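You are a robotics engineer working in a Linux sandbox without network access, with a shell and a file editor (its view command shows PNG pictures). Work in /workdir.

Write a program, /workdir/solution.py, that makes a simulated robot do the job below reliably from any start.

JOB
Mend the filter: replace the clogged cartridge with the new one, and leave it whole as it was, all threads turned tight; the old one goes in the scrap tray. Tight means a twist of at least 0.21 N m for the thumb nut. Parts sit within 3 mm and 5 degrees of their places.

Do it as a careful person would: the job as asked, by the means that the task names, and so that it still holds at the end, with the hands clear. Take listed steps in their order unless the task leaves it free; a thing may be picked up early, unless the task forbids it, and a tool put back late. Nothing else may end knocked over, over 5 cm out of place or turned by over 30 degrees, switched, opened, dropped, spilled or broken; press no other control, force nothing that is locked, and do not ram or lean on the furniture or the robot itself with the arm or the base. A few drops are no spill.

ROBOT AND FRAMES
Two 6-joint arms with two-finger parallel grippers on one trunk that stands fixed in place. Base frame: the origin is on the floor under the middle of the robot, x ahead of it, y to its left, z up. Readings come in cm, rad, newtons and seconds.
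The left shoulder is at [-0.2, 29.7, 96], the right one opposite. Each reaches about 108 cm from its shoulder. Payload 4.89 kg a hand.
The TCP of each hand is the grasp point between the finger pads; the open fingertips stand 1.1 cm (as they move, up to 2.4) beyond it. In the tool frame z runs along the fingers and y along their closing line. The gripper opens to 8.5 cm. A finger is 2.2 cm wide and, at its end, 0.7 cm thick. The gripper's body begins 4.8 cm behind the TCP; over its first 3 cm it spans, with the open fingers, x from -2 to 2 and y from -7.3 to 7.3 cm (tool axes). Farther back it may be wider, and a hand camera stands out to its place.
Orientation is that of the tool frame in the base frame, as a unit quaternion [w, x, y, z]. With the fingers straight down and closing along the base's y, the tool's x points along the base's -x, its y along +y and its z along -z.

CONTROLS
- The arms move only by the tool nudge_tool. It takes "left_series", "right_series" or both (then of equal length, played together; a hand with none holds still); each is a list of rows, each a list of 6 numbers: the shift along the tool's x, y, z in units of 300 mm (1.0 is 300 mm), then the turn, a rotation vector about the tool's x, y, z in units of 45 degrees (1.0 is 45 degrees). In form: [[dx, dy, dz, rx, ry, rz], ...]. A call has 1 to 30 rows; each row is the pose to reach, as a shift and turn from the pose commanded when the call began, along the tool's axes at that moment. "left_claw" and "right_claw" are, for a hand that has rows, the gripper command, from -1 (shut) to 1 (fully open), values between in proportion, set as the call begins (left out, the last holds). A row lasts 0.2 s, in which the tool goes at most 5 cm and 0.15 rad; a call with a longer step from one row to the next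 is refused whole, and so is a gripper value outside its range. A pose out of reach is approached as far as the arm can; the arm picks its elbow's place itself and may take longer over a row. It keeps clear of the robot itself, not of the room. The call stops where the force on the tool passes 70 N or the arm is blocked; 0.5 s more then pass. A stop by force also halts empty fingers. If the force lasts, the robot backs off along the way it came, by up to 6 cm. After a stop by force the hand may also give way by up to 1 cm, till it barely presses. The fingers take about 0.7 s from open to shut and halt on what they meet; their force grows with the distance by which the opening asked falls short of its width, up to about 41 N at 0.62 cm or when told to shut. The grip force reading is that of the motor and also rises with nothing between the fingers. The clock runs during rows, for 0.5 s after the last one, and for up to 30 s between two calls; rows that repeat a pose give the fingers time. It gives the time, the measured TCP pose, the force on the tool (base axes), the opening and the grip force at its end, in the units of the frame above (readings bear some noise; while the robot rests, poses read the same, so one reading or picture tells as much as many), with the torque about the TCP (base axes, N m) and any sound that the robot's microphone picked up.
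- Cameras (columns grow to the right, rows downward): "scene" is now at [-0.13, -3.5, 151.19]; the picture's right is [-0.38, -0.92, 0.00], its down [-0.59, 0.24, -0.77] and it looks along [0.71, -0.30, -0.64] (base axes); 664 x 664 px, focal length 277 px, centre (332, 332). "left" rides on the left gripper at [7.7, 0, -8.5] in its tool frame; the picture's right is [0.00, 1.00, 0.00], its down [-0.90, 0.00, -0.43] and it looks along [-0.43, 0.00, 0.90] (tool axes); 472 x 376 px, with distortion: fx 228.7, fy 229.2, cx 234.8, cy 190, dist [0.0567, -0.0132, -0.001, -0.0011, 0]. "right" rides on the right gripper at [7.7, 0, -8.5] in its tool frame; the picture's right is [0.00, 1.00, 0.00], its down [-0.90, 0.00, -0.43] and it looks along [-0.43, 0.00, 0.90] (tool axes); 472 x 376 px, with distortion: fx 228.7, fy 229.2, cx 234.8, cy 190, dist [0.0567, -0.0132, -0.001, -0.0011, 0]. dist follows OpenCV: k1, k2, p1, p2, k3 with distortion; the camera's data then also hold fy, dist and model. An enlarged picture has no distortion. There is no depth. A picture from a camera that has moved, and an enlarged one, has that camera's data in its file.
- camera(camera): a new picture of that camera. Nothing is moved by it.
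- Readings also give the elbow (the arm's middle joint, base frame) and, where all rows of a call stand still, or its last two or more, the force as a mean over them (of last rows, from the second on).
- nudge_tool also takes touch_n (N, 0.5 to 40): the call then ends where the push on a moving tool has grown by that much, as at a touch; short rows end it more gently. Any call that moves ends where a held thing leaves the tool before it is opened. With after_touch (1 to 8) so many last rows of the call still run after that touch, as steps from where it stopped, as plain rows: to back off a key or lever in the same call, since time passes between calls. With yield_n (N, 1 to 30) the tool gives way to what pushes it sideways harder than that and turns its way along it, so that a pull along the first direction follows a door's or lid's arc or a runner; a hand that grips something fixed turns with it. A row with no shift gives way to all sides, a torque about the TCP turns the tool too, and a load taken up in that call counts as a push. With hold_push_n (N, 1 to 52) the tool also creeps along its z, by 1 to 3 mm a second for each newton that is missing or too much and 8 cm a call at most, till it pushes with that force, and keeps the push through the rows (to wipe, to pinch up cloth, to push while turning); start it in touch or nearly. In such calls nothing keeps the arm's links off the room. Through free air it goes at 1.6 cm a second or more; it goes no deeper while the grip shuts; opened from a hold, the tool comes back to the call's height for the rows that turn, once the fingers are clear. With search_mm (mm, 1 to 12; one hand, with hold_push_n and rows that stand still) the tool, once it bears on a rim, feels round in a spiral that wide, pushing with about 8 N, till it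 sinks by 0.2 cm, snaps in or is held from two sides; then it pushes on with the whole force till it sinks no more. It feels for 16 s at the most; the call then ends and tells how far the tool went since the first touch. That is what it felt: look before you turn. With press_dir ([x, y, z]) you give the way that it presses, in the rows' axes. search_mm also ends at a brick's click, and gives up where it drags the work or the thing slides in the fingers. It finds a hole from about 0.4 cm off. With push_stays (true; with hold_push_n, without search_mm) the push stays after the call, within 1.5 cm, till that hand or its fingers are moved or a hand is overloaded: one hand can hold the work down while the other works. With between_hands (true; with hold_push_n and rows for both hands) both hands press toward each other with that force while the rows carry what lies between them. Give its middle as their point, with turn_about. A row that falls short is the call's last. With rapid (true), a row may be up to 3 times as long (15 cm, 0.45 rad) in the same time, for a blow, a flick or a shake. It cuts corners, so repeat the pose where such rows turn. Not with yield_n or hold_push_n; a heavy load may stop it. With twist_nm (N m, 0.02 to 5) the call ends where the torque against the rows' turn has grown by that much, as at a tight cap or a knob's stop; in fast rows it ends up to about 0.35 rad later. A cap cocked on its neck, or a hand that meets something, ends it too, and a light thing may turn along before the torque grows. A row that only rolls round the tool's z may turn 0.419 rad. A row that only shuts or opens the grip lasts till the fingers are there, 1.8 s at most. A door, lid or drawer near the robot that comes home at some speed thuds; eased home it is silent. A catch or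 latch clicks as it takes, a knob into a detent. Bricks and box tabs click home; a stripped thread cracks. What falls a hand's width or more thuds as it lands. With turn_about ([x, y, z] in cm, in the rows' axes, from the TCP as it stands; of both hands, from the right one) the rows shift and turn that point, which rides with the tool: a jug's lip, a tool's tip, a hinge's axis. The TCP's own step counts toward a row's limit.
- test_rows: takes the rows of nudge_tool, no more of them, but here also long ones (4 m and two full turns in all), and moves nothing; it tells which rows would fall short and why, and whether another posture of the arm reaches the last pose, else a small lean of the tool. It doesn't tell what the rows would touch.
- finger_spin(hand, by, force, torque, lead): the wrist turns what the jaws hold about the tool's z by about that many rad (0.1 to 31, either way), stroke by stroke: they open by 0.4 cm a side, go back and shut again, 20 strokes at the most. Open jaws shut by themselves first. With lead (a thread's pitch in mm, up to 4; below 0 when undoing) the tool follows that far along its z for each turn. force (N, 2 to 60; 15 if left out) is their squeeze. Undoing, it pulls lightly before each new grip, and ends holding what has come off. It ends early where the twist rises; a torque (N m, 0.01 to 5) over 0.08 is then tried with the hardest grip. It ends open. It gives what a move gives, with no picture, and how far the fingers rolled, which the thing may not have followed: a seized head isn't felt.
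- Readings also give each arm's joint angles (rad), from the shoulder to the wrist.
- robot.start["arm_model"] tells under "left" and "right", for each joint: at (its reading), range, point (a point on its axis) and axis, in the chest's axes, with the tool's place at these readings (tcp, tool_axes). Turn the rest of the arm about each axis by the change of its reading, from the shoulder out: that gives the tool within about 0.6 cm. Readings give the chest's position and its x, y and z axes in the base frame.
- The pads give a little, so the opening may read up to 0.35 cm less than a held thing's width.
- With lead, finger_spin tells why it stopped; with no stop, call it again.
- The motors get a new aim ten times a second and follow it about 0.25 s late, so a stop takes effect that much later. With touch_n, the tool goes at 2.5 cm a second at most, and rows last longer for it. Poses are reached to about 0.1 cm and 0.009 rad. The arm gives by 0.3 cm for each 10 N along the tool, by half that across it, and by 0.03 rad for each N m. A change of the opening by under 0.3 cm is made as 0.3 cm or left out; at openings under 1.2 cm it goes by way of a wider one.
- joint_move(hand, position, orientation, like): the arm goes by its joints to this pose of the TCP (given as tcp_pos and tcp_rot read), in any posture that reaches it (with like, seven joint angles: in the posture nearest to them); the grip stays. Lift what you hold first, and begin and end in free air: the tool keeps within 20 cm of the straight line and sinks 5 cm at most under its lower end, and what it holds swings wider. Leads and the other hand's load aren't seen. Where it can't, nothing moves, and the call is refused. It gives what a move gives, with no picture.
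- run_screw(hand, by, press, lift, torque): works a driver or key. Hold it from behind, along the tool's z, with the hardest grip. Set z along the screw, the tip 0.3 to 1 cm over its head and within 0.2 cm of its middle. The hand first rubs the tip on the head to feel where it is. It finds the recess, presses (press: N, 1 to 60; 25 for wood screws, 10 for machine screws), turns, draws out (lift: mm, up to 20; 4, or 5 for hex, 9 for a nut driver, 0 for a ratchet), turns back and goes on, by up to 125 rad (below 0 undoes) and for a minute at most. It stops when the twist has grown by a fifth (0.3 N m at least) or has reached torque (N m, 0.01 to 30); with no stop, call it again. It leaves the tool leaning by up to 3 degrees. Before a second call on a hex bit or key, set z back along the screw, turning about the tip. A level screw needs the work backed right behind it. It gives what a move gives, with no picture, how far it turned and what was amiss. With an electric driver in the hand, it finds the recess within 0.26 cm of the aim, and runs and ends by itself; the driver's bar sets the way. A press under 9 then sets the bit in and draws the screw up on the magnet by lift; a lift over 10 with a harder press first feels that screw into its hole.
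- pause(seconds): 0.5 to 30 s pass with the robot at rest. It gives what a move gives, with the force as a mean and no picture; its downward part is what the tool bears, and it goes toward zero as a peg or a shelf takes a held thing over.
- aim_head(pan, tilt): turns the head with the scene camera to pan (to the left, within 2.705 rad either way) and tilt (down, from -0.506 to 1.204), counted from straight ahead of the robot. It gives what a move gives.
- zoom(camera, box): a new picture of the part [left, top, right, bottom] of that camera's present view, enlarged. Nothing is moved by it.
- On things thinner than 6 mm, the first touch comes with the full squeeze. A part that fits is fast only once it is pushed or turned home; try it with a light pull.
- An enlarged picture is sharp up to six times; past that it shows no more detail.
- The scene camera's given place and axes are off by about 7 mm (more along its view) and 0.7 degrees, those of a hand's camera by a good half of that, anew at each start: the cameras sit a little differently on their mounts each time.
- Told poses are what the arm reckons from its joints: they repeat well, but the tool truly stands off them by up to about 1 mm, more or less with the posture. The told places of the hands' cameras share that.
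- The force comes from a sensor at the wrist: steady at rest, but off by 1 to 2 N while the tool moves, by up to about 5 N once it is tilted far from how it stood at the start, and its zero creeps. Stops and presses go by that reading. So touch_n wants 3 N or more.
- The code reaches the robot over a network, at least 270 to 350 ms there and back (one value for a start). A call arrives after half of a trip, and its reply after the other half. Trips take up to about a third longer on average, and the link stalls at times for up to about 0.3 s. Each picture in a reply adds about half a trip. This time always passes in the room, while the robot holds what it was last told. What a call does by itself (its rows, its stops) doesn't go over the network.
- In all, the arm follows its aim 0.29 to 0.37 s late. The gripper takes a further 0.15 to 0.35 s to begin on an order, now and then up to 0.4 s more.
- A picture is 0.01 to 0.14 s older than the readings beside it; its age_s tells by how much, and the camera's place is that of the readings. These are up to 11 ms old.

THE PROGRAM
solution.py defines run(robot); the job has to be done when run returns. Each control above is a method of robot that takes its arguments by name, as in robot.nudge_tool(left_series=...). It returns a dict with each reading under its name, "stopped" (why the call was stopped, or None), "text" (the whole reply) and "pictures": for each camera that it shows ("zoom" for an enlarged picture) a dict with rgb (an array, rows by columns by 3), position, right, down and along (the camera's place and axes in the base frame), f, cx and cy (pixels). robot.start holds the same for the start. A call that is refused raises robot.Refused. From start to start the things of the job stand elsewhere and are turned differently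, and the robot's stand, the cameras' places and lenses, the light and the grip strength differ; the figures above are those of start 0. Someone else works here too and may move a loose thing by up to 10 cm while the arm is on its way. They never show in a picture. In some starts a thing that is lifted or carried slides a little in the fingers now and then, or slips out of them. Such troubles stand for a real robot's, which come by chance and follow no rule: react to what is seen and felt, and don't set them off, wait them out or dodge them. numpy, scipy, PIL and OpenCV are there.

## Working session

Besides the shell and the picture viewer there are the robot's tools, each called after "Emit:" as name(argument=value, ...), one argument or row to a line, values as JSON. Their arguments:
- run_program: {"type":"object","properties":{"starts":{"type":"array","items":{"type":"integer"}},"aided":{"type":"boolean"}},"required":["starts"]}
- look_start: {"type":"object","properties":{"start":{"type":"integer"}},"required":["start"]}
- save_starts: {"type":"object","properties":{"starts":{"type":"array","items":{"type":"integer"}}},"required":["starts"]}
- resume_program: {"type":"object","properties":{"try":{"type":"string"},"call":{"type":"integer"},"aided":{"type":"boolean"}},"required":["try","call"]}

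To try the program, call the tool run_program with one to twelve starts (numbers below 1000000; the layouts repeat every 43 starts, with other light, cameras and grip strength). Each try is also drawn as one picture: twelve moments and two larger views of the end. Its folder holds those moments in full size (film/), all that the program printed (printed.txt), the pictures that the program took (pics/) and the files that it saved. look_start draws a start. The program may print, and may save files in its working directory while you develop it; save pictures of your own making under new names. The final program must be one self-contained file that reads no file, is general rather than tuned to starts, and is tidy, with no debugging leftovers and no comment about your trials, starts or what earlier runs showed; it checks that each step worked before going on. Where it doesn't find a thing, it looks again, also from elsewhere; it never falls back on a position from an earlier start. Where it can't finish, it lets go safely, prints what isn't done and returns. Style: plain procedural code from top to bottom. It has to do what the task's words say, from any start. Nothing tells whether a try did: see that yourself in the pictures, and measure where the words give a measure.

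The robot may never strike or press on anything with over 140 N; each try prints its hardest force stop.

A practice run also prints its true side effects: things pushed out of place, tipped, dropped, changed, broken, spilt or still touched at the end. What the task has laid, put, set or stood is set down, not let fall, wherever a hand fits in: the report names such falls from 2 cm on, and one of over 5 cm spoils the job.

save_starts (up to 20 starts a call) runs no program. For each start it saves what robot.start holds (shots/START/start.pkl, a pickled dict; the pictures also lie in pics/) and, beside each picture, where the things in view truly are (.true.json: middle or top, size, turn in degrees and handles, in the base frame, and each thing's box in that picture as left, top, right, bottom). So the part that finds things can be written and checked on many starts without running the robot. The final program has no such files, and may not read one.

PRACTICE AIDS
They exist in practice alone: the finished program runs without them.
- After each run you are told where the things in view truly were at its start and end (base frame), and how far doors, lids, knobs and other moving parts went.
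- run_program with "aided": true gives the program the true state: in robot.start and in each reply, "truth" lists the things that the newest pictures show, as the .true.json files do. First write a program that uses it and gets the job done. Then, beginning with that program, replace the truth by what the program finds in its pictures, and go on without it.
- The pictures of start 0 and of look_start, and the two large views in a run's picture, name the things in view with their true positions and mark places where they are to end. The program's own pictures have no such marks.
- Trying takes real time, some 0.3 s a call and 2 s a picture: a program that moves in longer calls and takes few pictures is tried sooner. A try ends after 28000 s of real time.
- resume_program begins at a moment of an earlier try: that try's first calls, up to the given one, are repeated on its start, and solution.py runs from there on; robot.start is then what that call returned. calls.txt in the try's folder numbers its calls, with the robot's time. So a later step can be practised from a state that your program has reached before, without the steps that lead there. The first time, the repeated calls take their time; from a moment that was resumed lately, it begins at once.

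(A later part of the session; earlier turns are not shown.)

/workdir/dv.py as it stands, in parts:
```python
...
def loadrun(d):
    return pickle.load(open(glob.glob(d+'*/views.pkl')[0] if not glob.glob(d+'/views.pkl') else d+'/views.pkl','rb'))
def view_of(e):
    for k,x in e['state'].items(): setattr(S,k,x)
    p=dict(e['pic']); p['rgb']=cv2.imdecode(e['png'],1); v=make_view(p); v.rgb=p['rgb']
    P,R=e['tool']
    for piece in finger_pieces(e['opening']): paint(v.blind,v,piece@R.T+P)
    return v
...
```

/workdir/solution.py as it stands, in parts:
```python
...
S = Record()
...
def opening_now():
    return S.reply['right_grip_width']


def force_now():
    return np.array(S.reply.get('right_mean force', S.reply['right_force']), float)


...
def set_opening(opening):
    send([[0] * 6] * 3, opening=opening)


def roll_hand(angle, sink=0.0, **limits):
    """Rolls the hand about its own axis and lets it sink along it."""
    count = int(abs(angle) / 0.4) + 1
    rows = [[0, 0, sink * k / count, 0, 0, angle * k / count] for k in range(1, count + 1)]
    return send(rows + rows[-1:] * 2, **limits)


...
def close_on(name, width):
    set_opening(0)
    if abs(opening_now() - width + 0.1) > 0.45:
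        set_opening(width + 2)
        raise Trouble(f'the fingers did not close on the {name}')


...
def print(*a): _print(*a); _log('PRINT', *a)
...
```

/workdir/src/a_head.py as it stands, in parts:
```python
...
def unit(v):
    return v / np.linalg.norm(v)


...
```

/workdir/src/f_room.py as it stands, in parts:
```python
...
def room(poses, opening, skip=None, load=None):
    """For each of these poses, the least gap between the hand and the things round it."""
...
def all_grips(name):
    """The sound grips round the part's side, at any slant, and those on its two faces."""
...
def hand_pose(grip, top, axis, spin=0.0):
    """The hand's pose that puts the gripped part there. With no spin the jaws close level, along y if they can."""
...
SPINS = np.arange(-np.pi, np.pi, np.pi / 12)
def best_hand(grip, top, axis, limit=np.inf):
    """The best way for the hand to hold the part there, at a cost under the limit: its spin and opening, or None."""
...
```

View /workdir/v/a.png

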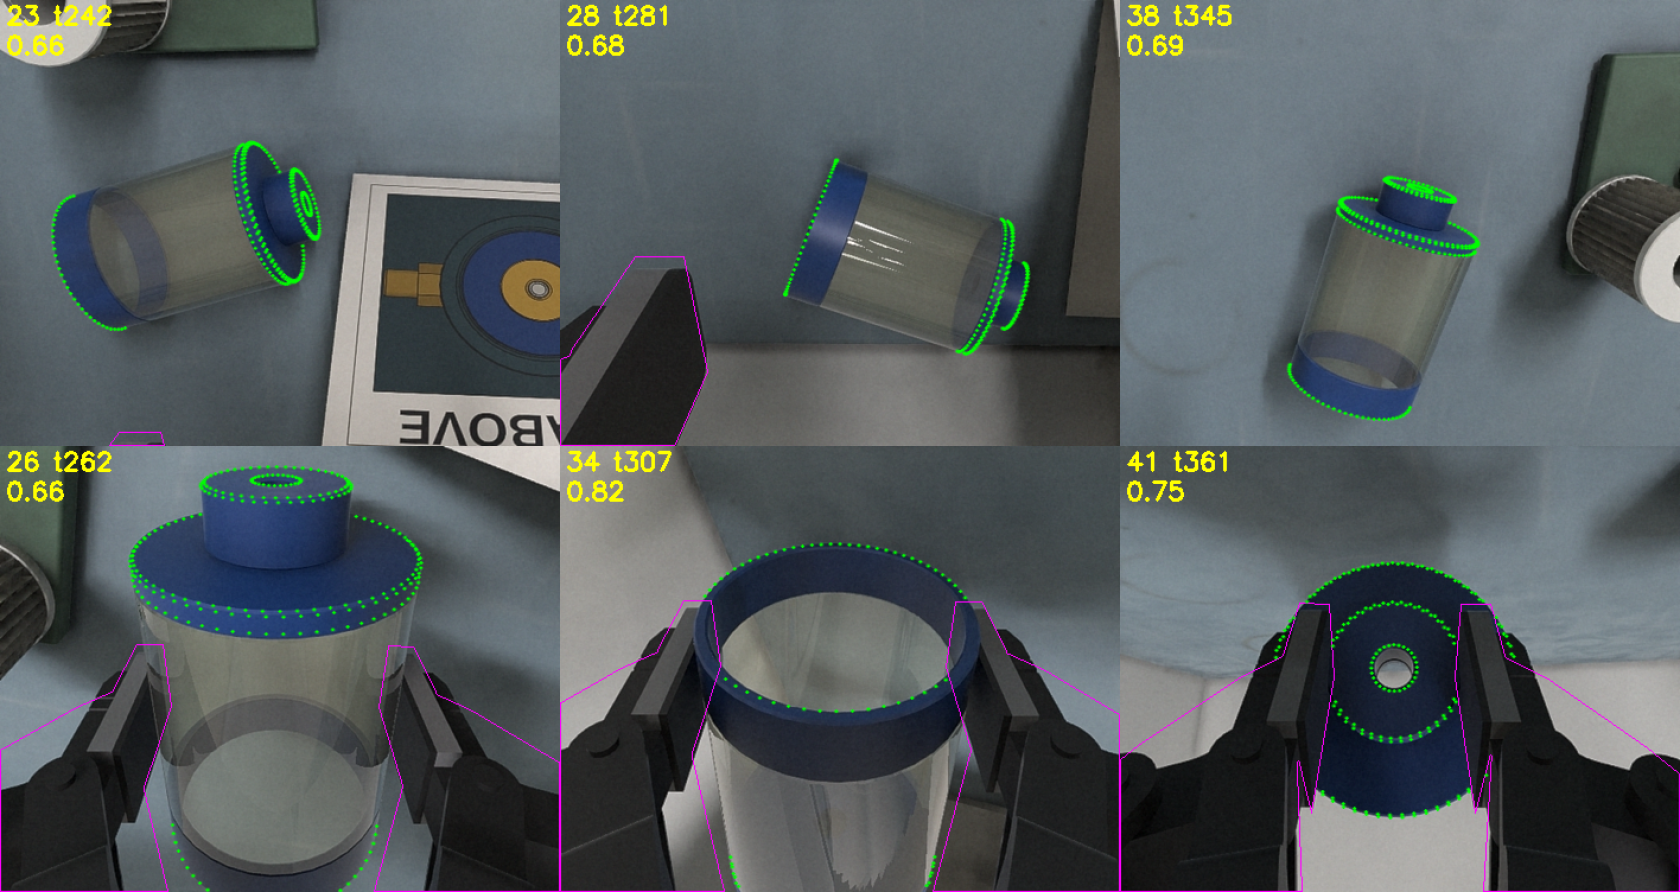

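```bash
cd /workdir && cat src/*.py > solution.py && cat >> solution.py <<'E'

def run(robot):
    S.robot, S.reply, S.held = robot, robot.start, None
    def truth():
        r = robot.zoom(camera='scene', box=[200,200,460,460])
        t = {x['name']: x for x in r['truth']}
        return [(t[n]['yaw'] if n in t else None) for n in ('filter base','thumb nut')]
    print(truth())
    set_opening(4.0)
    roll_hand(-1.0 - S.reply['right_joint angles'][6])
    zeros = [S.reply['right_wrist_torque'][2]]
    for _ in range(5):
        roll_hand(0); zeros.append(S.reply['right_wrist_torque'][2])
    print(zeros)
    close_on('thumb nut', 3.2)
    for k in range(30):
        roll_hand(0.05); a = S.reply['right_wrist_torque'][2]
        roll_hand(0); b = S.reply['right_wrist_torque'][2]
        print(k, '%.0f' % np.degrees(S.reply['right_joint angles'][6]), a, b, opening_now(), S.reply['right_finger_force'], np.round(force_now(), 1), truth())
    print(S.reply['text'])
E
```

```text
(no output)
```

Emit:
resume_program(
  try="024_start12",
  call=434,
  aided=true,
)

```text
start 12: the program ran to its end; ended at 1033 s after 99 calls; force stops 0; side effects: cf nut is still touched; picture: runs/025_start12/film.png
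truly, at the start (base frame, cm): filter base middle [82.6, -12.4, 81.7], turned -132.0 degrees; new cartridge middle [84.9, -48.6, 78.5], turned -70.0 degrees; filter bowl middle [82.6, -12.4, 83.0], turned -132.0 degrees; thumb nut middle [82.6, -12.4, 89.0], turned -132.0 degrees; clogged cartridge middle [82.6, -12.4, 81.3], turned -132.0 degrees; scrap tray top [91.0, 14.5, 74.4], turned -73.0 degrees; cartridge board middle [82.3, -45.5, 75.0], turned -88.0 degrees
truly, at the end (base frame, cm): filter base middle [82.6, -12.4, 81.7], turned -151.0 degrees; new cartridge middle [82.6, -12.5, 81.3], turned 77.0 degrees; seal ring middle [82.6, -12.5, 85.3], turned -87.0 degrees; filter bowl middle [82.6, -12.5, 83.0], turned -7.0 degrees; thumb nut middle [82.6, -12.4, 89.0], turned 68.0 degrees; clogged cartridge middle [91.4, 14.5, 77.7], turned -117.0 degrees; scrap tray top [91.0, 14.5, 74.4], turned -73.0 degrees; coolant filter leaflet middle [103.2, -18.4, 87.3], turned -92.0 degrees; scrap tray middle [91.0, 14.5, 75.7], turned -73.0 degrees; cartridge board middle [82.3, -45.5, 75.0], turned -88.0 degrees; spares carton middle [107.8, -17.8, 118.5], turned -94.0 degrees; punch board middle [97.0, -8.8, 53.2], turned -90.0 degrees
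[-0.2 -0.   1.5] [-132.0, 110.0]
3 -46 0.25 0.2 3.17 45.1 [-0.   0.   1.4] [-132.0, 107.0]
4 -43 0.31 0.21 3.11 44.6 [-0.1  0.3  1.4] [-132.0, 104.0]
5 -41 0.29 0.31 3.11 45.2 [0.  0.5 1.6] [-132.0, 101.0]
6 -37 0.27 0.23 3.11 45.1 [-0.1  0.3  1.4] [-132.0, 98.0]
7 -35 0.41 0.12 3.11 45.1 [-0.6  0.4  1. ] [-132.0, 96.0]
8 -32 0.27 0.2 3.11 45.0 [-1.1  0.3 -2. ] [-132.0, 93.0]
9 -29 0.68 0.25 3.11 44.5 [-0.3  0.4 -2. ] [-132.0, 91.0]
10 -26 0.28 0.09 3.17 44.6 [ 0.6  0.6 -4.2] [-134.0, 88.0]
11 -23 0.14 0.27 3.17 44.8 [ 0.9  0.2 -4.2] [-135.0, 86.0]
12 -21 0.25 0.17 3.17 44.5 [ 1.  -1.3 -4.1] [-136.0, 85.0]
13 -17 0.03 0.02 3.17 44.8 [ 0.7  0.8 -4.2] [-137.0, 84.0]
14 -15 0.35 0.14 3.2 44.1 [-0.7  0.5 -4.3] [-138.0, 83.0]
15 -12 0.32 0.21 3.2 44.7 [ 0.2  0.4 -4. ] [-138.0, 83.0]
16 -9 0.29 0.19 3.2 44.8 [ 1.7 -1.2 -3.8] [-138.0, 82.0]
17 -6 0.26 0.04 3.17 45.1 [-0.8  0.4 -4.1] [-138.0, 82.0]
18 -3 0.12 -0.16 3.17 44.5 [-0.1  0.6 -4.1] [-138.0, 82.0]
19 0 0.1 -0.11 3.11 45.5 [-2.1  0.2 -4.1] [-138.0, 82.0]
20 3 0.29 -0.12 3.08 44.9 [-1.   0.6 -4.1] [-138.0, 82.0]
21 5 0.51 -0.04 3.08 44.8 [ 0.3 -0.  -1.4] [-138.0, 82.0]
22 8 0.41 0.15 3.11 44.8 [ 1.8 -1.1 -1.6] [-139.0, 81.0]
23 11 0.07 0.04 3.11 45.3 [-0.   0.2 -3.7] [-141.0, 79.0]
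24 14 0.21 0.31 3.11 45.4 [ 0.4 -0.  -3.8] [-143.0, 76.0]
25 17 0.71 0.32 3.11 45.0 [-0.5  0.  -1.8] [-145.0, 75.0]
26 20 0.44 0.25 3.17 45.2 [-0.9  0.7 -4.5] [-146.0, 73.0]
27 22 0.22 0.31 3.17 44.8 [-0.1 -1.4 -4. ] [-148.0, 71.0]
28 25 0.17 0.17 3.17 44.5 [-3.  -1.7 -4.4] [-149.0, 69.0]
29 28 0.35 0.02 3.17 45.1 [-2.1  0.5 -4.4] [-151.0, 68.0]
clock: 1032.3
left_tcp_pos: [47.98, 42.01, 118.01]
left_tcp_rot: [0.0, 0.0, 1.0, 0.0]
left_force: [-0.1, -0.2, 0.2]
left_mean force: [0.02, -0.29, 0.1]
left_wrist_torque: [0.02, 0.0, -0.02]
left_grip_width: 8.51
left_finger_force: 0.1
left_joint angles: [-0.325, -0.216, 0.0, 1.667, 1.45, 1.571, -0.325]
left_elbow: [-2.48, 38.4, 137.5]
right_tcp_pos: [82.64, -12.48, 90.62]
right_tcp_rot: [-0.001, 0.145, 0.989, -0.002]
right_force: [-3.4, -1.0, -2.6]
right_mean force: [-2.11, 0.49, -4.4]
right_wrist_torque: [0.41, 0.0, 0.02]
right_grip_width: 3.17
right_finger_force: 45.1
right_joint angles: [0.204, 0.88, 0.0, 0.901, 1.778, 1.573, 0.496]
right_elbow: [37.9, -34.69, 123.11]
right joints allow a turn about the tool's z of: [2.443, -3.491]
chest position: [0.01, -0.01, 96.01]
chest axes: [[1.0, 0.0, -0.0002], [0.0, 1.0, 0.0], [0.0002, 0.0, 1.0]]
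head pan, tilt: [-0.154, 0.606]
stops so far: 1
```

```bash
cd /workdir && head -8 runs/025_start12/printed.txt; grep -h "final_twist 0\|twist_nm.*stopped" runs/023_start*/log.txt | cut -c1-330; grep -l finger_spin runs/*/solution.py; cat runs/020_start0/printed.txt | cut -c1-250 | tail -50
```

```text
[-132.0, 119.0]
[0.0, -0.01, 0.0, 0.0, 0.0, 0.0]
0 -54 0.13 0.07 3.17 44.5 [-0.1  0.3  1.1] [-132.0, 116.0]
1 -52 0.08 0.1 3.17 44.3 [-0.1 -0.2  1.1] [-132.0, 114.0]
2 -49 0.15 0.1 3.17 44.8 [-0.2 -0.   1.5] [-132.0, 110.0]
3 -46 0.25 0.2 3.17 45.1 [-0.   0.   1.4] [-132.0, 107.0]
4 -43 0.31 0.21 3.11 44.6 [-0.1  0.3  1.4] [-132.0, 104.0]
5 -41 0.29 0.31 3.11 45.2 [0.  0.5 1.6] [-132.0, 101.0]
 587.9   send 16 {'twist_nm': 0.12} [ 81.83 -18.39  90.77] F [-1.2 -1.   0. ] Tz -0.16 w 3.08 ['stopped in row 13 the torque grew by the amount asked; the c']
 616.4   = final_twist 0.33 0.0s
 580.6   send 16 {'twist_nm': 0.12} [ 83.14 -18.25  90.74] F [-0.5  0.2 -0.3] Tz -0.15 w 3.09 ['stopped in row 13 the torque grew by the amount asked; the c']
 628.9   = final_twist 0.37 0.1s
 588.4   send 16 {'twist_nm': 0.12} [ 83.7  -27.94  90.88] F [0.6 2.9 0.5] Tz 0.0 w 3.09 ['stopped in row 13 the torque grew by the amount asked; the c']
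 637.2   = final_twist 0.37 0.1s
 609.0   send 16 {'twist_nm': 0.12} [ 85.71 -26.26  90.69] F [ 1.5 -0.5  1.2] Tz -0.3 w 3.08 ['stopped in row 13 the torque grew by the amount asked; the c']
 674.0   = final_twist 0.30 0.1s
 581.1   send 16 {'twist_nm': 0.12} [ 83.42 -18.22  90.76] F [0.7 1.  0. ] Tz -0.08 w 3.07 ['stopped in row 13 the torque grew by the amount asked; the c']
 628.6   = final_twist 0.31 0.1s
 665.9   send 16 {'twist_nm': 0.12} [ 81.51 -24.4   90.74] F [-0.6 -1.   0.5] Tz -0.08 w 3.1 ['stopped in row 13 the torque grew by the amount asked; the c']
 699.2   = final_twist 0.38 0.0s
 663.7   send 16 {'twist_nm': 0.12} [ 82.67 -16.37  90.84] F [ 0.4  0.6 -0.8] Tz -0.13 w 3.19 ['stopped in row 13 the torque grew by the amount asked; the c']
 702.2   = final_twist 0.38 0.0s
 655.5   send 16 {'twist_nm': 0.12} [ 71.78 -13.25  90.87] F [0.5 0.7 1.3] Tz -0.09 w 3.1 ['stopped in row 13 the torque grew by the amount asked; the c']
 682.6   = final_twist 0.33 0.0s
runs/006_start0/solution.py
runs/007_start0/solution.py
roll 5.60 0.11 403.0 [ 79.87 -26.73  90.8 ] [  0.13   0.25 -82.46] F [0.0, 0.0, 0.6] T [0.03, 0.01, -0.14] w 3.08 40.9 j6 1.464 ['stopped in row 12 (right hand): the torque grew by the amount asked; the commanded pose is now the measured one']
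    filter base [79.9, -26.8, 81.7] -104.0 0 [74.0, 89.3]
    thumb nut [79.9, -26.8, 89.0] 173.0 0 [88.1, 89.9]
p 404.9 [ 79.87 -26.73  90.8 ] [  0.13   0.13 -82.46] F [0.19, -0.15, 0.24] T [-0.01, 0.01, -0.06] w 3.08 40.6 j6 1.461 
grip 4.0 406.7 [ 79.87 -26.73  90.8 ] [  0.13   0.13 -82.46] F [0.17, -0.18, 0.15] T [0.05, 0.01, -0.01] w 4.03 0.0 j6 1.461 
roll -2.46 0.00 409.4 [ 79.88 -26.76  90.81] [ 0.36  0.   58.67] F [-0.5, -0.24, 0.11] T [0.06, -0.09, -0.01] w 4.03 0.0 j6 -1.002 
grip 0 411.6 [ 79.86 -26.75  90.82] [ 0.36  0.   58.67] F [-0.77, -0.05, 0.32] T [0.05, -0.06, 0.01] w 3.17 41.2 j6 -1.0 
p 412.9 [ 79.86 -26.75  90.82] [ 0.36  0.   58.67] F [-0.93, 0.12, 0.4] T [0.09, -0.02, 0.0] w 3.17 40.3 j6 -1.0 
roll 0.06 0.00 414.7 [ 79.86 -26.75  90.82] [ 0.36  0.   55.54] F [0.09, 0.18, -0.04] T [-0.01, 0.02, 0.14] w 3.17 40.6 j6 -0.948 
    filter base [79.9, -26.8, 81.7] -104.0 0 [74.0, 89.3]
    thumb nut [79.9, -26.8, 89.0] 170.0 0 [88.1, 89.9]
roll 0.06 0.00 417.0 [ 79.86 -26.75  90.82] [ 0.36  0.   52.1 ] F [-0.01, -0.06, 0.14] T [0.01, -0.13, 0.16] w 3.17 40.5 j6 -0.887 
    filter base [79.9, -26.8, 81.7] -104.0 0 [74.0, 89.3]
    thumb nut [79.9, -26.8, 89.0] 167.0 0 [88.1, 89.9]
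roll 0.06 0.00 419.3 [ 79.86 -26.75  90.82] [ 0.35 -0.12 48.77] F [-0.54, -0.39, 0.47] T [-0.07, -0.06, 0.23] w 3.17 40.7 j6 -0.829 
    filter base [79.9, -26.8, 81.7] -104.0 0 [74.0, 89.3]
    thumb nut [79.9, -26.8, 89.0] 163.0 0 [88.1, 89.9]
roll 0.06 0.00 421.6 [ 79.85 -26.75  90.82] [ 0.35 -0.24 45.54] F [-0.27, -0.11, 0.41] T [-0.16, -0.17, 0.23] w 3.17 40.5 j6 -0.771 
    filter base [79.9, -26.8, 81.7] -104.0 0 [74.0, 89.3]
    thumb nut [79.9, -26.8, 89.0] 160.0 0 [88.1, 89.9]
roll 0.06 0.00 423.9 [ 79.86 -26.74  90.81] [ 0.35 -0.23 42.09] F [0.05, -0.43, 0.18] T [0.31, 0.15, 0.22] w 3.2 40.6 j6 -0.71 
    filter base [79.9, -26.8, 81.7] -104.0 0 [74.0, 89.3]
    thumb nut [79.9, -26.8, 89.0] 158.0 0 [88.1, 89.9]
roll 0.06 0.00 426.2 [ 79.86 -26.74  90.81] [ 0.23 -0.23 38.28] F [0.27, 0.11, 0.31] T [-0.19, -0.14, 0.22] w 3.2 40.5 j6 -0.646 
    filter base [79.9, -26.8, 81.7] -104.0 0 [74.0, 89.3]
    thumb nut [79.9, -26.8, 89.0] 157.0 0 [88.1, 89.9]
roll 0.06 0.00 428.5 [ 79.87 -26.74  90.8 ] [ 0.23  0.   35.02] F [0.4, -0.32, 0.1] T [-0.11, -0.11, 0.22] w 3.2 40.8 j6 -0.586 
    filter base [79.9, -26.8, 81.7] -104.0 0 [74.0, 89.3]
    thumb nut [79.9, -26.8, 89.0] 157.0 0 [88.1, 89.9]
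roll 0.06 0.00 430.9 [ 79.87 -26.73  90.8 ] [ 0.23 -0.12 31.58] F [0.18, 0.18, -0.23] T [0.11, 0.06, 0.15] w 3.17 40.3 j6 -0.527 
    filter base [79.9, -26.8, 81.7] -104.0 0 [74.0, 89.3]
    thumb nut [79.9, -26.8, 89.0] 157.0 0 [88.1, 89.9]
roll 0.06 0.00 433.2 [ 79.87 -26.73  90.8 ] [ 0.12 -0.23 27.66] F [0.06, -0.63, -0.19] T [0.13, -0.02, 0.03] w 3.17 40.3 j6 -0.459 
    filter base [79.9, -26.8, 81.7] -104.0 0 [74.0, 89.3]
    thumb nut [79.9, -26.8, 89.0] 157.0 0 [88.1, 89.9]
roll 0.06 0.00 435.5 [ 79.87 -26.73  90.8 ] [ 0.12 -0.23 24.49] F [0.27, -0.16, 0.33] T [0.19, 0.19, -0.04] w 3.11 40.8 j6 -0.403 
    filter base [79.9, -26.8, 81.7] -104.0 0 [74.0, 89.3]
    thumb nut [79.9, -26.8, 89.0] 157.0 0 [88.1, 89.9]
roll 0.06 0.00 437.8 [ 79.87 -26.73  90.8 ] [ 0.23  0.   21.2 ] F [0.15, -0.67, -0.37] T [0.32, -0.02, 0.27] w 3.08 40.8 j6 -0.346 
    filter base [79.9, -26.8, 81.7] -104.0 0 [74.0, 89.3]
    thumb nut [79.9, -26.8, 89.0] 157.0 0 [88.1, 89.9]
roll 0.06 0.00 440.1 [ 79.88 -26.73  90.79] [ 0.12  0.   17.95] F [-0.08, 0.04, -0.11] T [0.27, 0.0, 0.31] w 3.11 40.8 j6 -0.29 
    filter base [79.9, -26.8, 81.7] -104.0 0 [74.0, 89.3]
    thumb nut [79.9, -26.8, 89.0] 155.0 0 [88.1, 89.9]
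roll 0.06 0.00 442.4 [ 79.88 -26.72  90.78] [ 0.23  0.   14.7 ] F [0.08, -0.66, -0.04] T [-0.16, -0.05, 0.43] w 3.11 40.7 j6 -0.234 
    filter base [79.9, -26.8, 81.7] -104.0 0 [74.0, 89.3]
    thumb nut [79.9, -26.8, 89.0] 152.0 0 [88.1, 89.9]
roll 0.06 0.00 444.7 [ 79.92 -26.72  90.77] [ 0.34 -0.11 11.36] F [0.75, -0.35, -0.09] T [-0.03, 0.0, 0.49] w 3.11 40.8 j6 -0.175 
    filter base [79.9, -26.8, 81.7] -104.0 0 [74.0, 89.3]
    thumb nut [79.9, -26.8, 89.0] 150.0 0 [88.1, 89.9]
```

```bash
cd /workdir && cat src/*.py > solution.py && cat >> solution.py <<'E'

def run(robot):
    S.robot, S.reply, S.held = robot, robot.start, None
    def truth():
        r = robot.zoom(camera='scene', box=[200,200,460,460])
        t = {x['name']: x for x in r['truth']}
        return [(t[n]['yaw'] if n in t else None) for n in ('filter base','thumb nut')]
    print(truth())
    set_opening(4.0)
    roll_hand(-1.0 - S.reply['right_joint angles'][6])
    for tq in (0.15, 0.21, 0.25, 0.3, 0.3, 0.4):
        r = S.reply = robot.finger_spin(hand='right', by=3, force=15, torque=tq, lead=1.25)
        print(tq, r['clock'], truth(), r['stopped'], [l for l in r['text'].split('\n') if not l.startswith(('left_', 'right_', 'chest', 'head', 'clock', 'right joints','stops'))], r['right_joint angles'][6], r['right_grip_width'])
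E
```

```text
(no output)
```

Emit:
resume_program(
  try="024_start12",
  call=434,
  aided=true,
)

```text
start 12: the program ran to its end; ended at 998 s after 15 calls; force stops 0; side effects: none; picture: runs/026_start12/film.png
truly, at the start (base frame, cm): filter base middle [82.6, -12.4, 81.7], turned -132.0 degrees; new cartridge middle [84.9, -48.6, 78.5], turned -70.0 degrees; filter bowl middle [82.6, -12.4, 83.0], turned -132.0 degrees; thumb nut middle [82.6, -12.4, 89.0], turned -132.0 degrees; clogged cartridge middle [82.6, -12.4, 81.3], turned -132.0 degrees; scrap tray top [91.0, 14.5, 74.4], turned -73.0 degrees; cartridge board middle [82.3, -45.5, 75.0], turned -88.0 degrees
truly, at the end (base frame, cm): filter base middle [82.6, -12.4, 81.7], turned -132.0 degrees; new cartridge middle [82.6, -12.5, 81.3], turned 96.0 degrees; seal ring middle [82.6, -12.4, 85.3], turned -69.0 degrees; filter bowl middle [82.5, -12.5, 83.0], turned 12.0 degrees; thumb nut middle [82.6, -12.4, 89.0], turned 99.0 degrees; clogged cartridge middle [91.4, 14.5, 77.7], turned -117.0 degrees; scrap tray top [91.0, 14.5, 74.4], turned -73.0 degrees; coolant filter leaflet middle [103.2, -18.4, 87.3], turned -92.0 degrees; scrap tray middle [91.0, 14.5, 75.7], turned -73.0 degrees; spares carton middle [107.8, -17.8, 118.5], turned -94.0 degrees; punch board middle [97.0, -8.8, 53.2], turned -90.0 degrees
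[-132.0, 119.0]
0.15 927.9 [-132.0, 109.0] the twist at the wrist rose to the torque asked for ['fingers rolled: 0.0', 'strokes: 2', 'stopped: the twist at the wrist rose to the torque asked for'] -0.904 4.72
0.21 942.0 [-132.0, 105.0] the twist at the wrist rose to the torque asked for ['fingers rolled: 0.0', 'strokes: 2', 'stopped: the twist at the wrist rose to the torque asked for'] -0.859 4.72
0.25 955.7 [-132.0, 103.0] the twist at the wrist rose to the torque asked for ['fingers rolled: 0.0', 'strokes: 2', 'stopped: the twist at the wrist rose to the torque asked for'] -0.833 4.72
0.3 970.0 [-132.0, 102.0] the twist at the wrist rose to the torque asked for ['fingers rolled: 0.0', 'strokes: 2', 'stopped: the twist at the wrist rose to the torque asked for'] -0.798 4.72
0.3 983.7 [-132.0, 101.0] the twist at the wrist rose to the torque asked for ['fingers rolled: 0.0', 'strokes: 2', 'stopped: the twist at the wrist rose to the torque asked for'] -0.789 4.72
0.4 997.8 [-132.0, 99.0] the twist at the wrist rose to the torque asked for ['fingers rolled: 0.0', 'strokes: 2', 'stopped: the twist at the wrist rose to the torque asked for'] -0.74 4.72
```

```bash
cd /workdir; python dv.py runs/024_start11 v/a.png 21 22 23; cat > t8.py <<'E'
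from dv import *
V=loadrun('runs/024_start11'); e=V[24]; v=view_of(e)
S.random=np.random.default_rng(0); S.variety=0
name='thumb nut'; S.poses[name]=(np.array([80.7,-6.91,73.97]),unit(np.array([-.01,0,-1])))
print(S.tray,S.foot,S.base_yaw,S.poses,S.bench)
G=all_grips(name); print(len(G))
H=[best_hand(g,*S.poses[name]) for g in G]; print(sum(h is not None for h in H))
for g in G:
    p,R=hand_pose(g,*S.poses[name])
    if R[2,2]<-.8: print(g.top,g.axis,[round(room([hand_pose(g,*S.poses[name],s)],3.2,name)[0],2) for s in SPINS[::2]])
E
python t8.py
```

```text
[82.57  1.4   1.87] [ 77.53 -26.51  74.07] 1.4128886919435628 {'new cartridge': (array([ 77.54, -43.64,  80.61]), array([-0.,  0.,  1.])), 'thumb nut': (array([80.7 , -6.91, 73.97]), array([-0.01,  0.  , -1.  ]))} 74.07
141
0
[-0.1   0.    2.09] [-0.17  0.    0.98] [np.float64(-1.61), np.float64(-1.64), np.float64(-1.66), np.float64(-1.65), np.float64(-1.63), np.float64(-1.59), np.float64(-1.56), np.float64(-1.59), np.float64(-1.63), np.float64(-1.65), np.float64(-1.66), np.float64(-1.64)]
[-0.21  0.    2.06] [-0.34  0.    0.94] [np.float64(-2.05), np.float64(-2.08), np.float64(-2.1), np.float64(-2.09), np.float64(-2.07), np.float64(-2.04), np.float64(-2.0), np.float64(-2.04), np.float64(-2.07), np.float64(-2.09), np.float64(-2.1), np.float64(-2.08)]
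[-0.3   0.    2.02] [-0.5   0.    0.87] [np.float64(-2.37), np.float64(-2.41), np.float64(-2.43), np.float64(-2.43), np.float64(-2.41), np.float64(-2.38), np.float64(-2.34), np.float64(-2.38), np.float64(-2.41), np.float64(-2.43), np.float64(-2.43), np.float64(-2.41)]
[0.3  0.   2.02] [0.5  0.   0.87] [np.float64(-2.34), np.float64(-2.38), np.float64(-2.41), np.float64(-2.43), np.float64(-2.43), np.float64(-2.41), np.float64(-2.37), np.float64(-2.75), np.float64(-2.43), np.float64(-2.43), np.float64(-2.41), np.float64(-2.38)]
[0.21 0.   2.06] [0.34 0.   0.94] [np.float64(-2.0), np.float64(-2.04), np.float64(-2.07), np.float64(-2.09), np.float64(-2.1), np.float64(-2.08), np.float64(-2.05), np.float64(-2.08), np.float64(-2.1), np.float64(-2.09), np.float64(-2.07), np.float64(-2.04)]
[0.1  0.   2.09] [0.17 0.   0.98] [np.float64(-1.56), np.float64(-1.59), np.float64(-1.63), np.float64(-1.65), np.float64(-1.66), np.float64(-1.64), np.float64(-1.61), np.float64(-1.64), np.float64(-1.66), np.float64(-1.65), np.float64(-1.63), np.float64(-1.59)]
[0.  0.  2.1] [0. 0. 1.] [np.float64(-1.08), np.float64(-1.11), np.float64(-1.13), np.float64(-1.12), np.float64(-1.13), np.float64(-1.11), np.float64(-1.08), np.float64(-1.11), np.float64(-1.13), np.float64(-1.12), np.float64(-1.13), np.float64(-1.11)]
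[-0.02  0.    1.6 ] [-0.17  0.    0.98] [np.float64(-3.11), np.float64(-3.14), np.float64(-3.16), np.float64(-3.15), np.float64(-3.13), np.float64(-3.09), np.float64(-3.06), np.float64(-3.09), np.float64(-3.13), np.float64(-3.15), np.float64(-3.16), np.float64(-3.14)]
[-0.03  0.    1.59] [-0.34  0.    0.94] [np.float64(-3.55), np.float64(-3.58), np.float64(-3.6), np.float64(-3.59), np.float64(-3.57), np.float64(-3.54), np.float64(-3.5), np.float64(-3.54), np.float64(-3.57), np.float64(-3.59), np.float64(-3.6), np.float64(-3.58)]
[-0.05  0.    1.59] [-0.5   0.    0.87] [np.float64(-3.87), np.float64(-3.91), np.float64(-3.93), np.float64(-3.93), np.float64(-3.91), np.float64(-3.88), np.float64(-3.84), np.float64(-3.88), np.float64(-3.91), np.float64(-3.93), np.float64(-3.93), np.float64(-3.91)]
[0.05 0.   1.59] [0.5  0.   0.87] [np.float64(-3.84), np.float64(-3.88), np.float64(-3.91), np.float64(-3.93), np.float64(-3.93), np.float64(-3.91), np.float64(-3.87), np.float64(-3.91), np.float64(-3.93), np.float64(-3.93), np.float64(-3.91), np.float64(-3.88)]
[0.03 0.   1.59] [0.34 0.   0.94] [np.float64(-3.5), np.float64(-3.54), np.float64(-3.57), np.float64(-3.59), np.float64(-3.6), np.float64(-3.58), np.float64(-3.55), np.float64(-3.58), np.float64(-3.6), np.float64(-3.59), np.float64(-3.57), np.float64(-3.54)]
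[0.02 0.   1.6 ] [0.17 0.   0.98] [np.float64(-3.06), np.float64(-3.09), np.float64(-3.13), np.float64(-3.15), np.float64(-3.16), np.float64(-3.14), np.float64(-3.11), np.float64(-3.14), np.float64(-3.16), np.float64(-3.15), np.float64(-3.13), np.float64(-3.09)]
[0.  0.  1.6] [0. 0. 1.] [np.float64(-2.58), np.float64(-2.61), np.float64(-2.63), np.float64(-2.62), np.float64(-2.63), np.float64(-2.61), np.float64(-2.58), np.float64(-2.61), np.float64(-2.63), np.float64(-2.62), np.float64(-2.63), np.float64(-2.61)]
[-0.19  0.    2.58] [-0.17  0.    0.98] [np.float64(-0.15), np.float64(-0.14), np.float64(-0.24), np.float64(-0.22), np.float64(-0.28), np.float64(-0.11), np.float64(-0.24), np.float64(-0.26), np.float64(-0.13), np.float64(-0.15), np.float64(-0.16), np.float64(-0.22)]
[-0.38  0.    2.53] [-0.34  0.    0.94] [np.float64(-0.55), np.float64(-0.58), np.float64(-0.6), np.float64(-0.59), np.float64(-0.57), np.float64(-0.54), np.float64(-0.5), np.float64(-0.54), np.float64(-0.57), np.float64(-0.59), np.float64(-0.6), np.float64(-0.58)]
[-0.55  0.    2.45] [-0.5   0.    0.87] [np.float64(-0.87), np.float64(-0.91), np.float64(-0.93), np.float64(-0.93), np.float64(-0.91), np.float64(-0.88), np.float64(-0.84), np.float64(-0.88), np.float64(-0.91), np.float64(-0.93), np.float64(-0.93), np.float64(-0.91)]
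[0.55 0.   2.45] [0.5  0.   0.87] [np.float64(-0.84), np.float64(-0.88), np.float64(-0.91), np.float64(-0.93), np.float64(-0.93), np.float64(-0.91), np.float64(-0.87), np.float64(-2.58), np.float64(-0.93), np.float64(-0.93), np.float64(-0.91), np.float64(-0.88)]
[0.38 0.   2.53] [0.34 0.   0.94] [np.float64(-0.5), np.float64(-0.54), np.float64(-0.57), np.float64(-0.59), np.float64(-0.6), np.float64(-0.58), np.float64(-0.55), np.float64(-1.05), np.float64(-0.6), np.float64(-0.59), np.float64(-0.57), np.float64(-0.54)]
[0.19 0.   2.58] [0.17 0.   0.98] [np.float64(-0.24), np.float64(-0.26), np.float64(-0.13), np.float64(-0.15), np.float64(-0.16), np.float64(-0.22), np.float64(-0.15), np.float64(-0.14), np.float64(-0.24), np.float64(-0.22), np.float64(-0.28), np.float64(-0.11)]
[0.  0.  2.6] [0. 0. 1.] [np.float64(-0.2), np.float64(-0.17), np.float64(-0.11), np.float64(-0.18), np.float64(-0.19), np.float64(-0.1), np.float64(-0.2), np.float64(-0.17), np.float64(-0.11), np.float64(-0.18), np.float64(-0.19), np.float64(-0.1)]
[-0.8   0.    2.89] [-0.5   0.    0.87] [np.float64(-0.05), np.float64(-0.3), np.float64(-0.12), np.float64(-0.27), np.float64(-0.15), np.float64(-0.25), np.float64(-0.28), np.float64(-0.16), np.float64(-0.23), np.float64(-0.01), np.float64(-0.29), np.float64(-0.12)]
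[0.8  0.   2.89] [0.5  0.   0.87] [np.float64(-0.28), np.float64(-0.16), np.float64(-0.23), np.float64(-0.01), np.float64(-0.29), np.float64(-0.12), np.float64(-0.05), np.float64(-2.42), np.float64(-0.12), np.float64(-0.27), np.float64(-0.15), np.float64(-0.25)]
```

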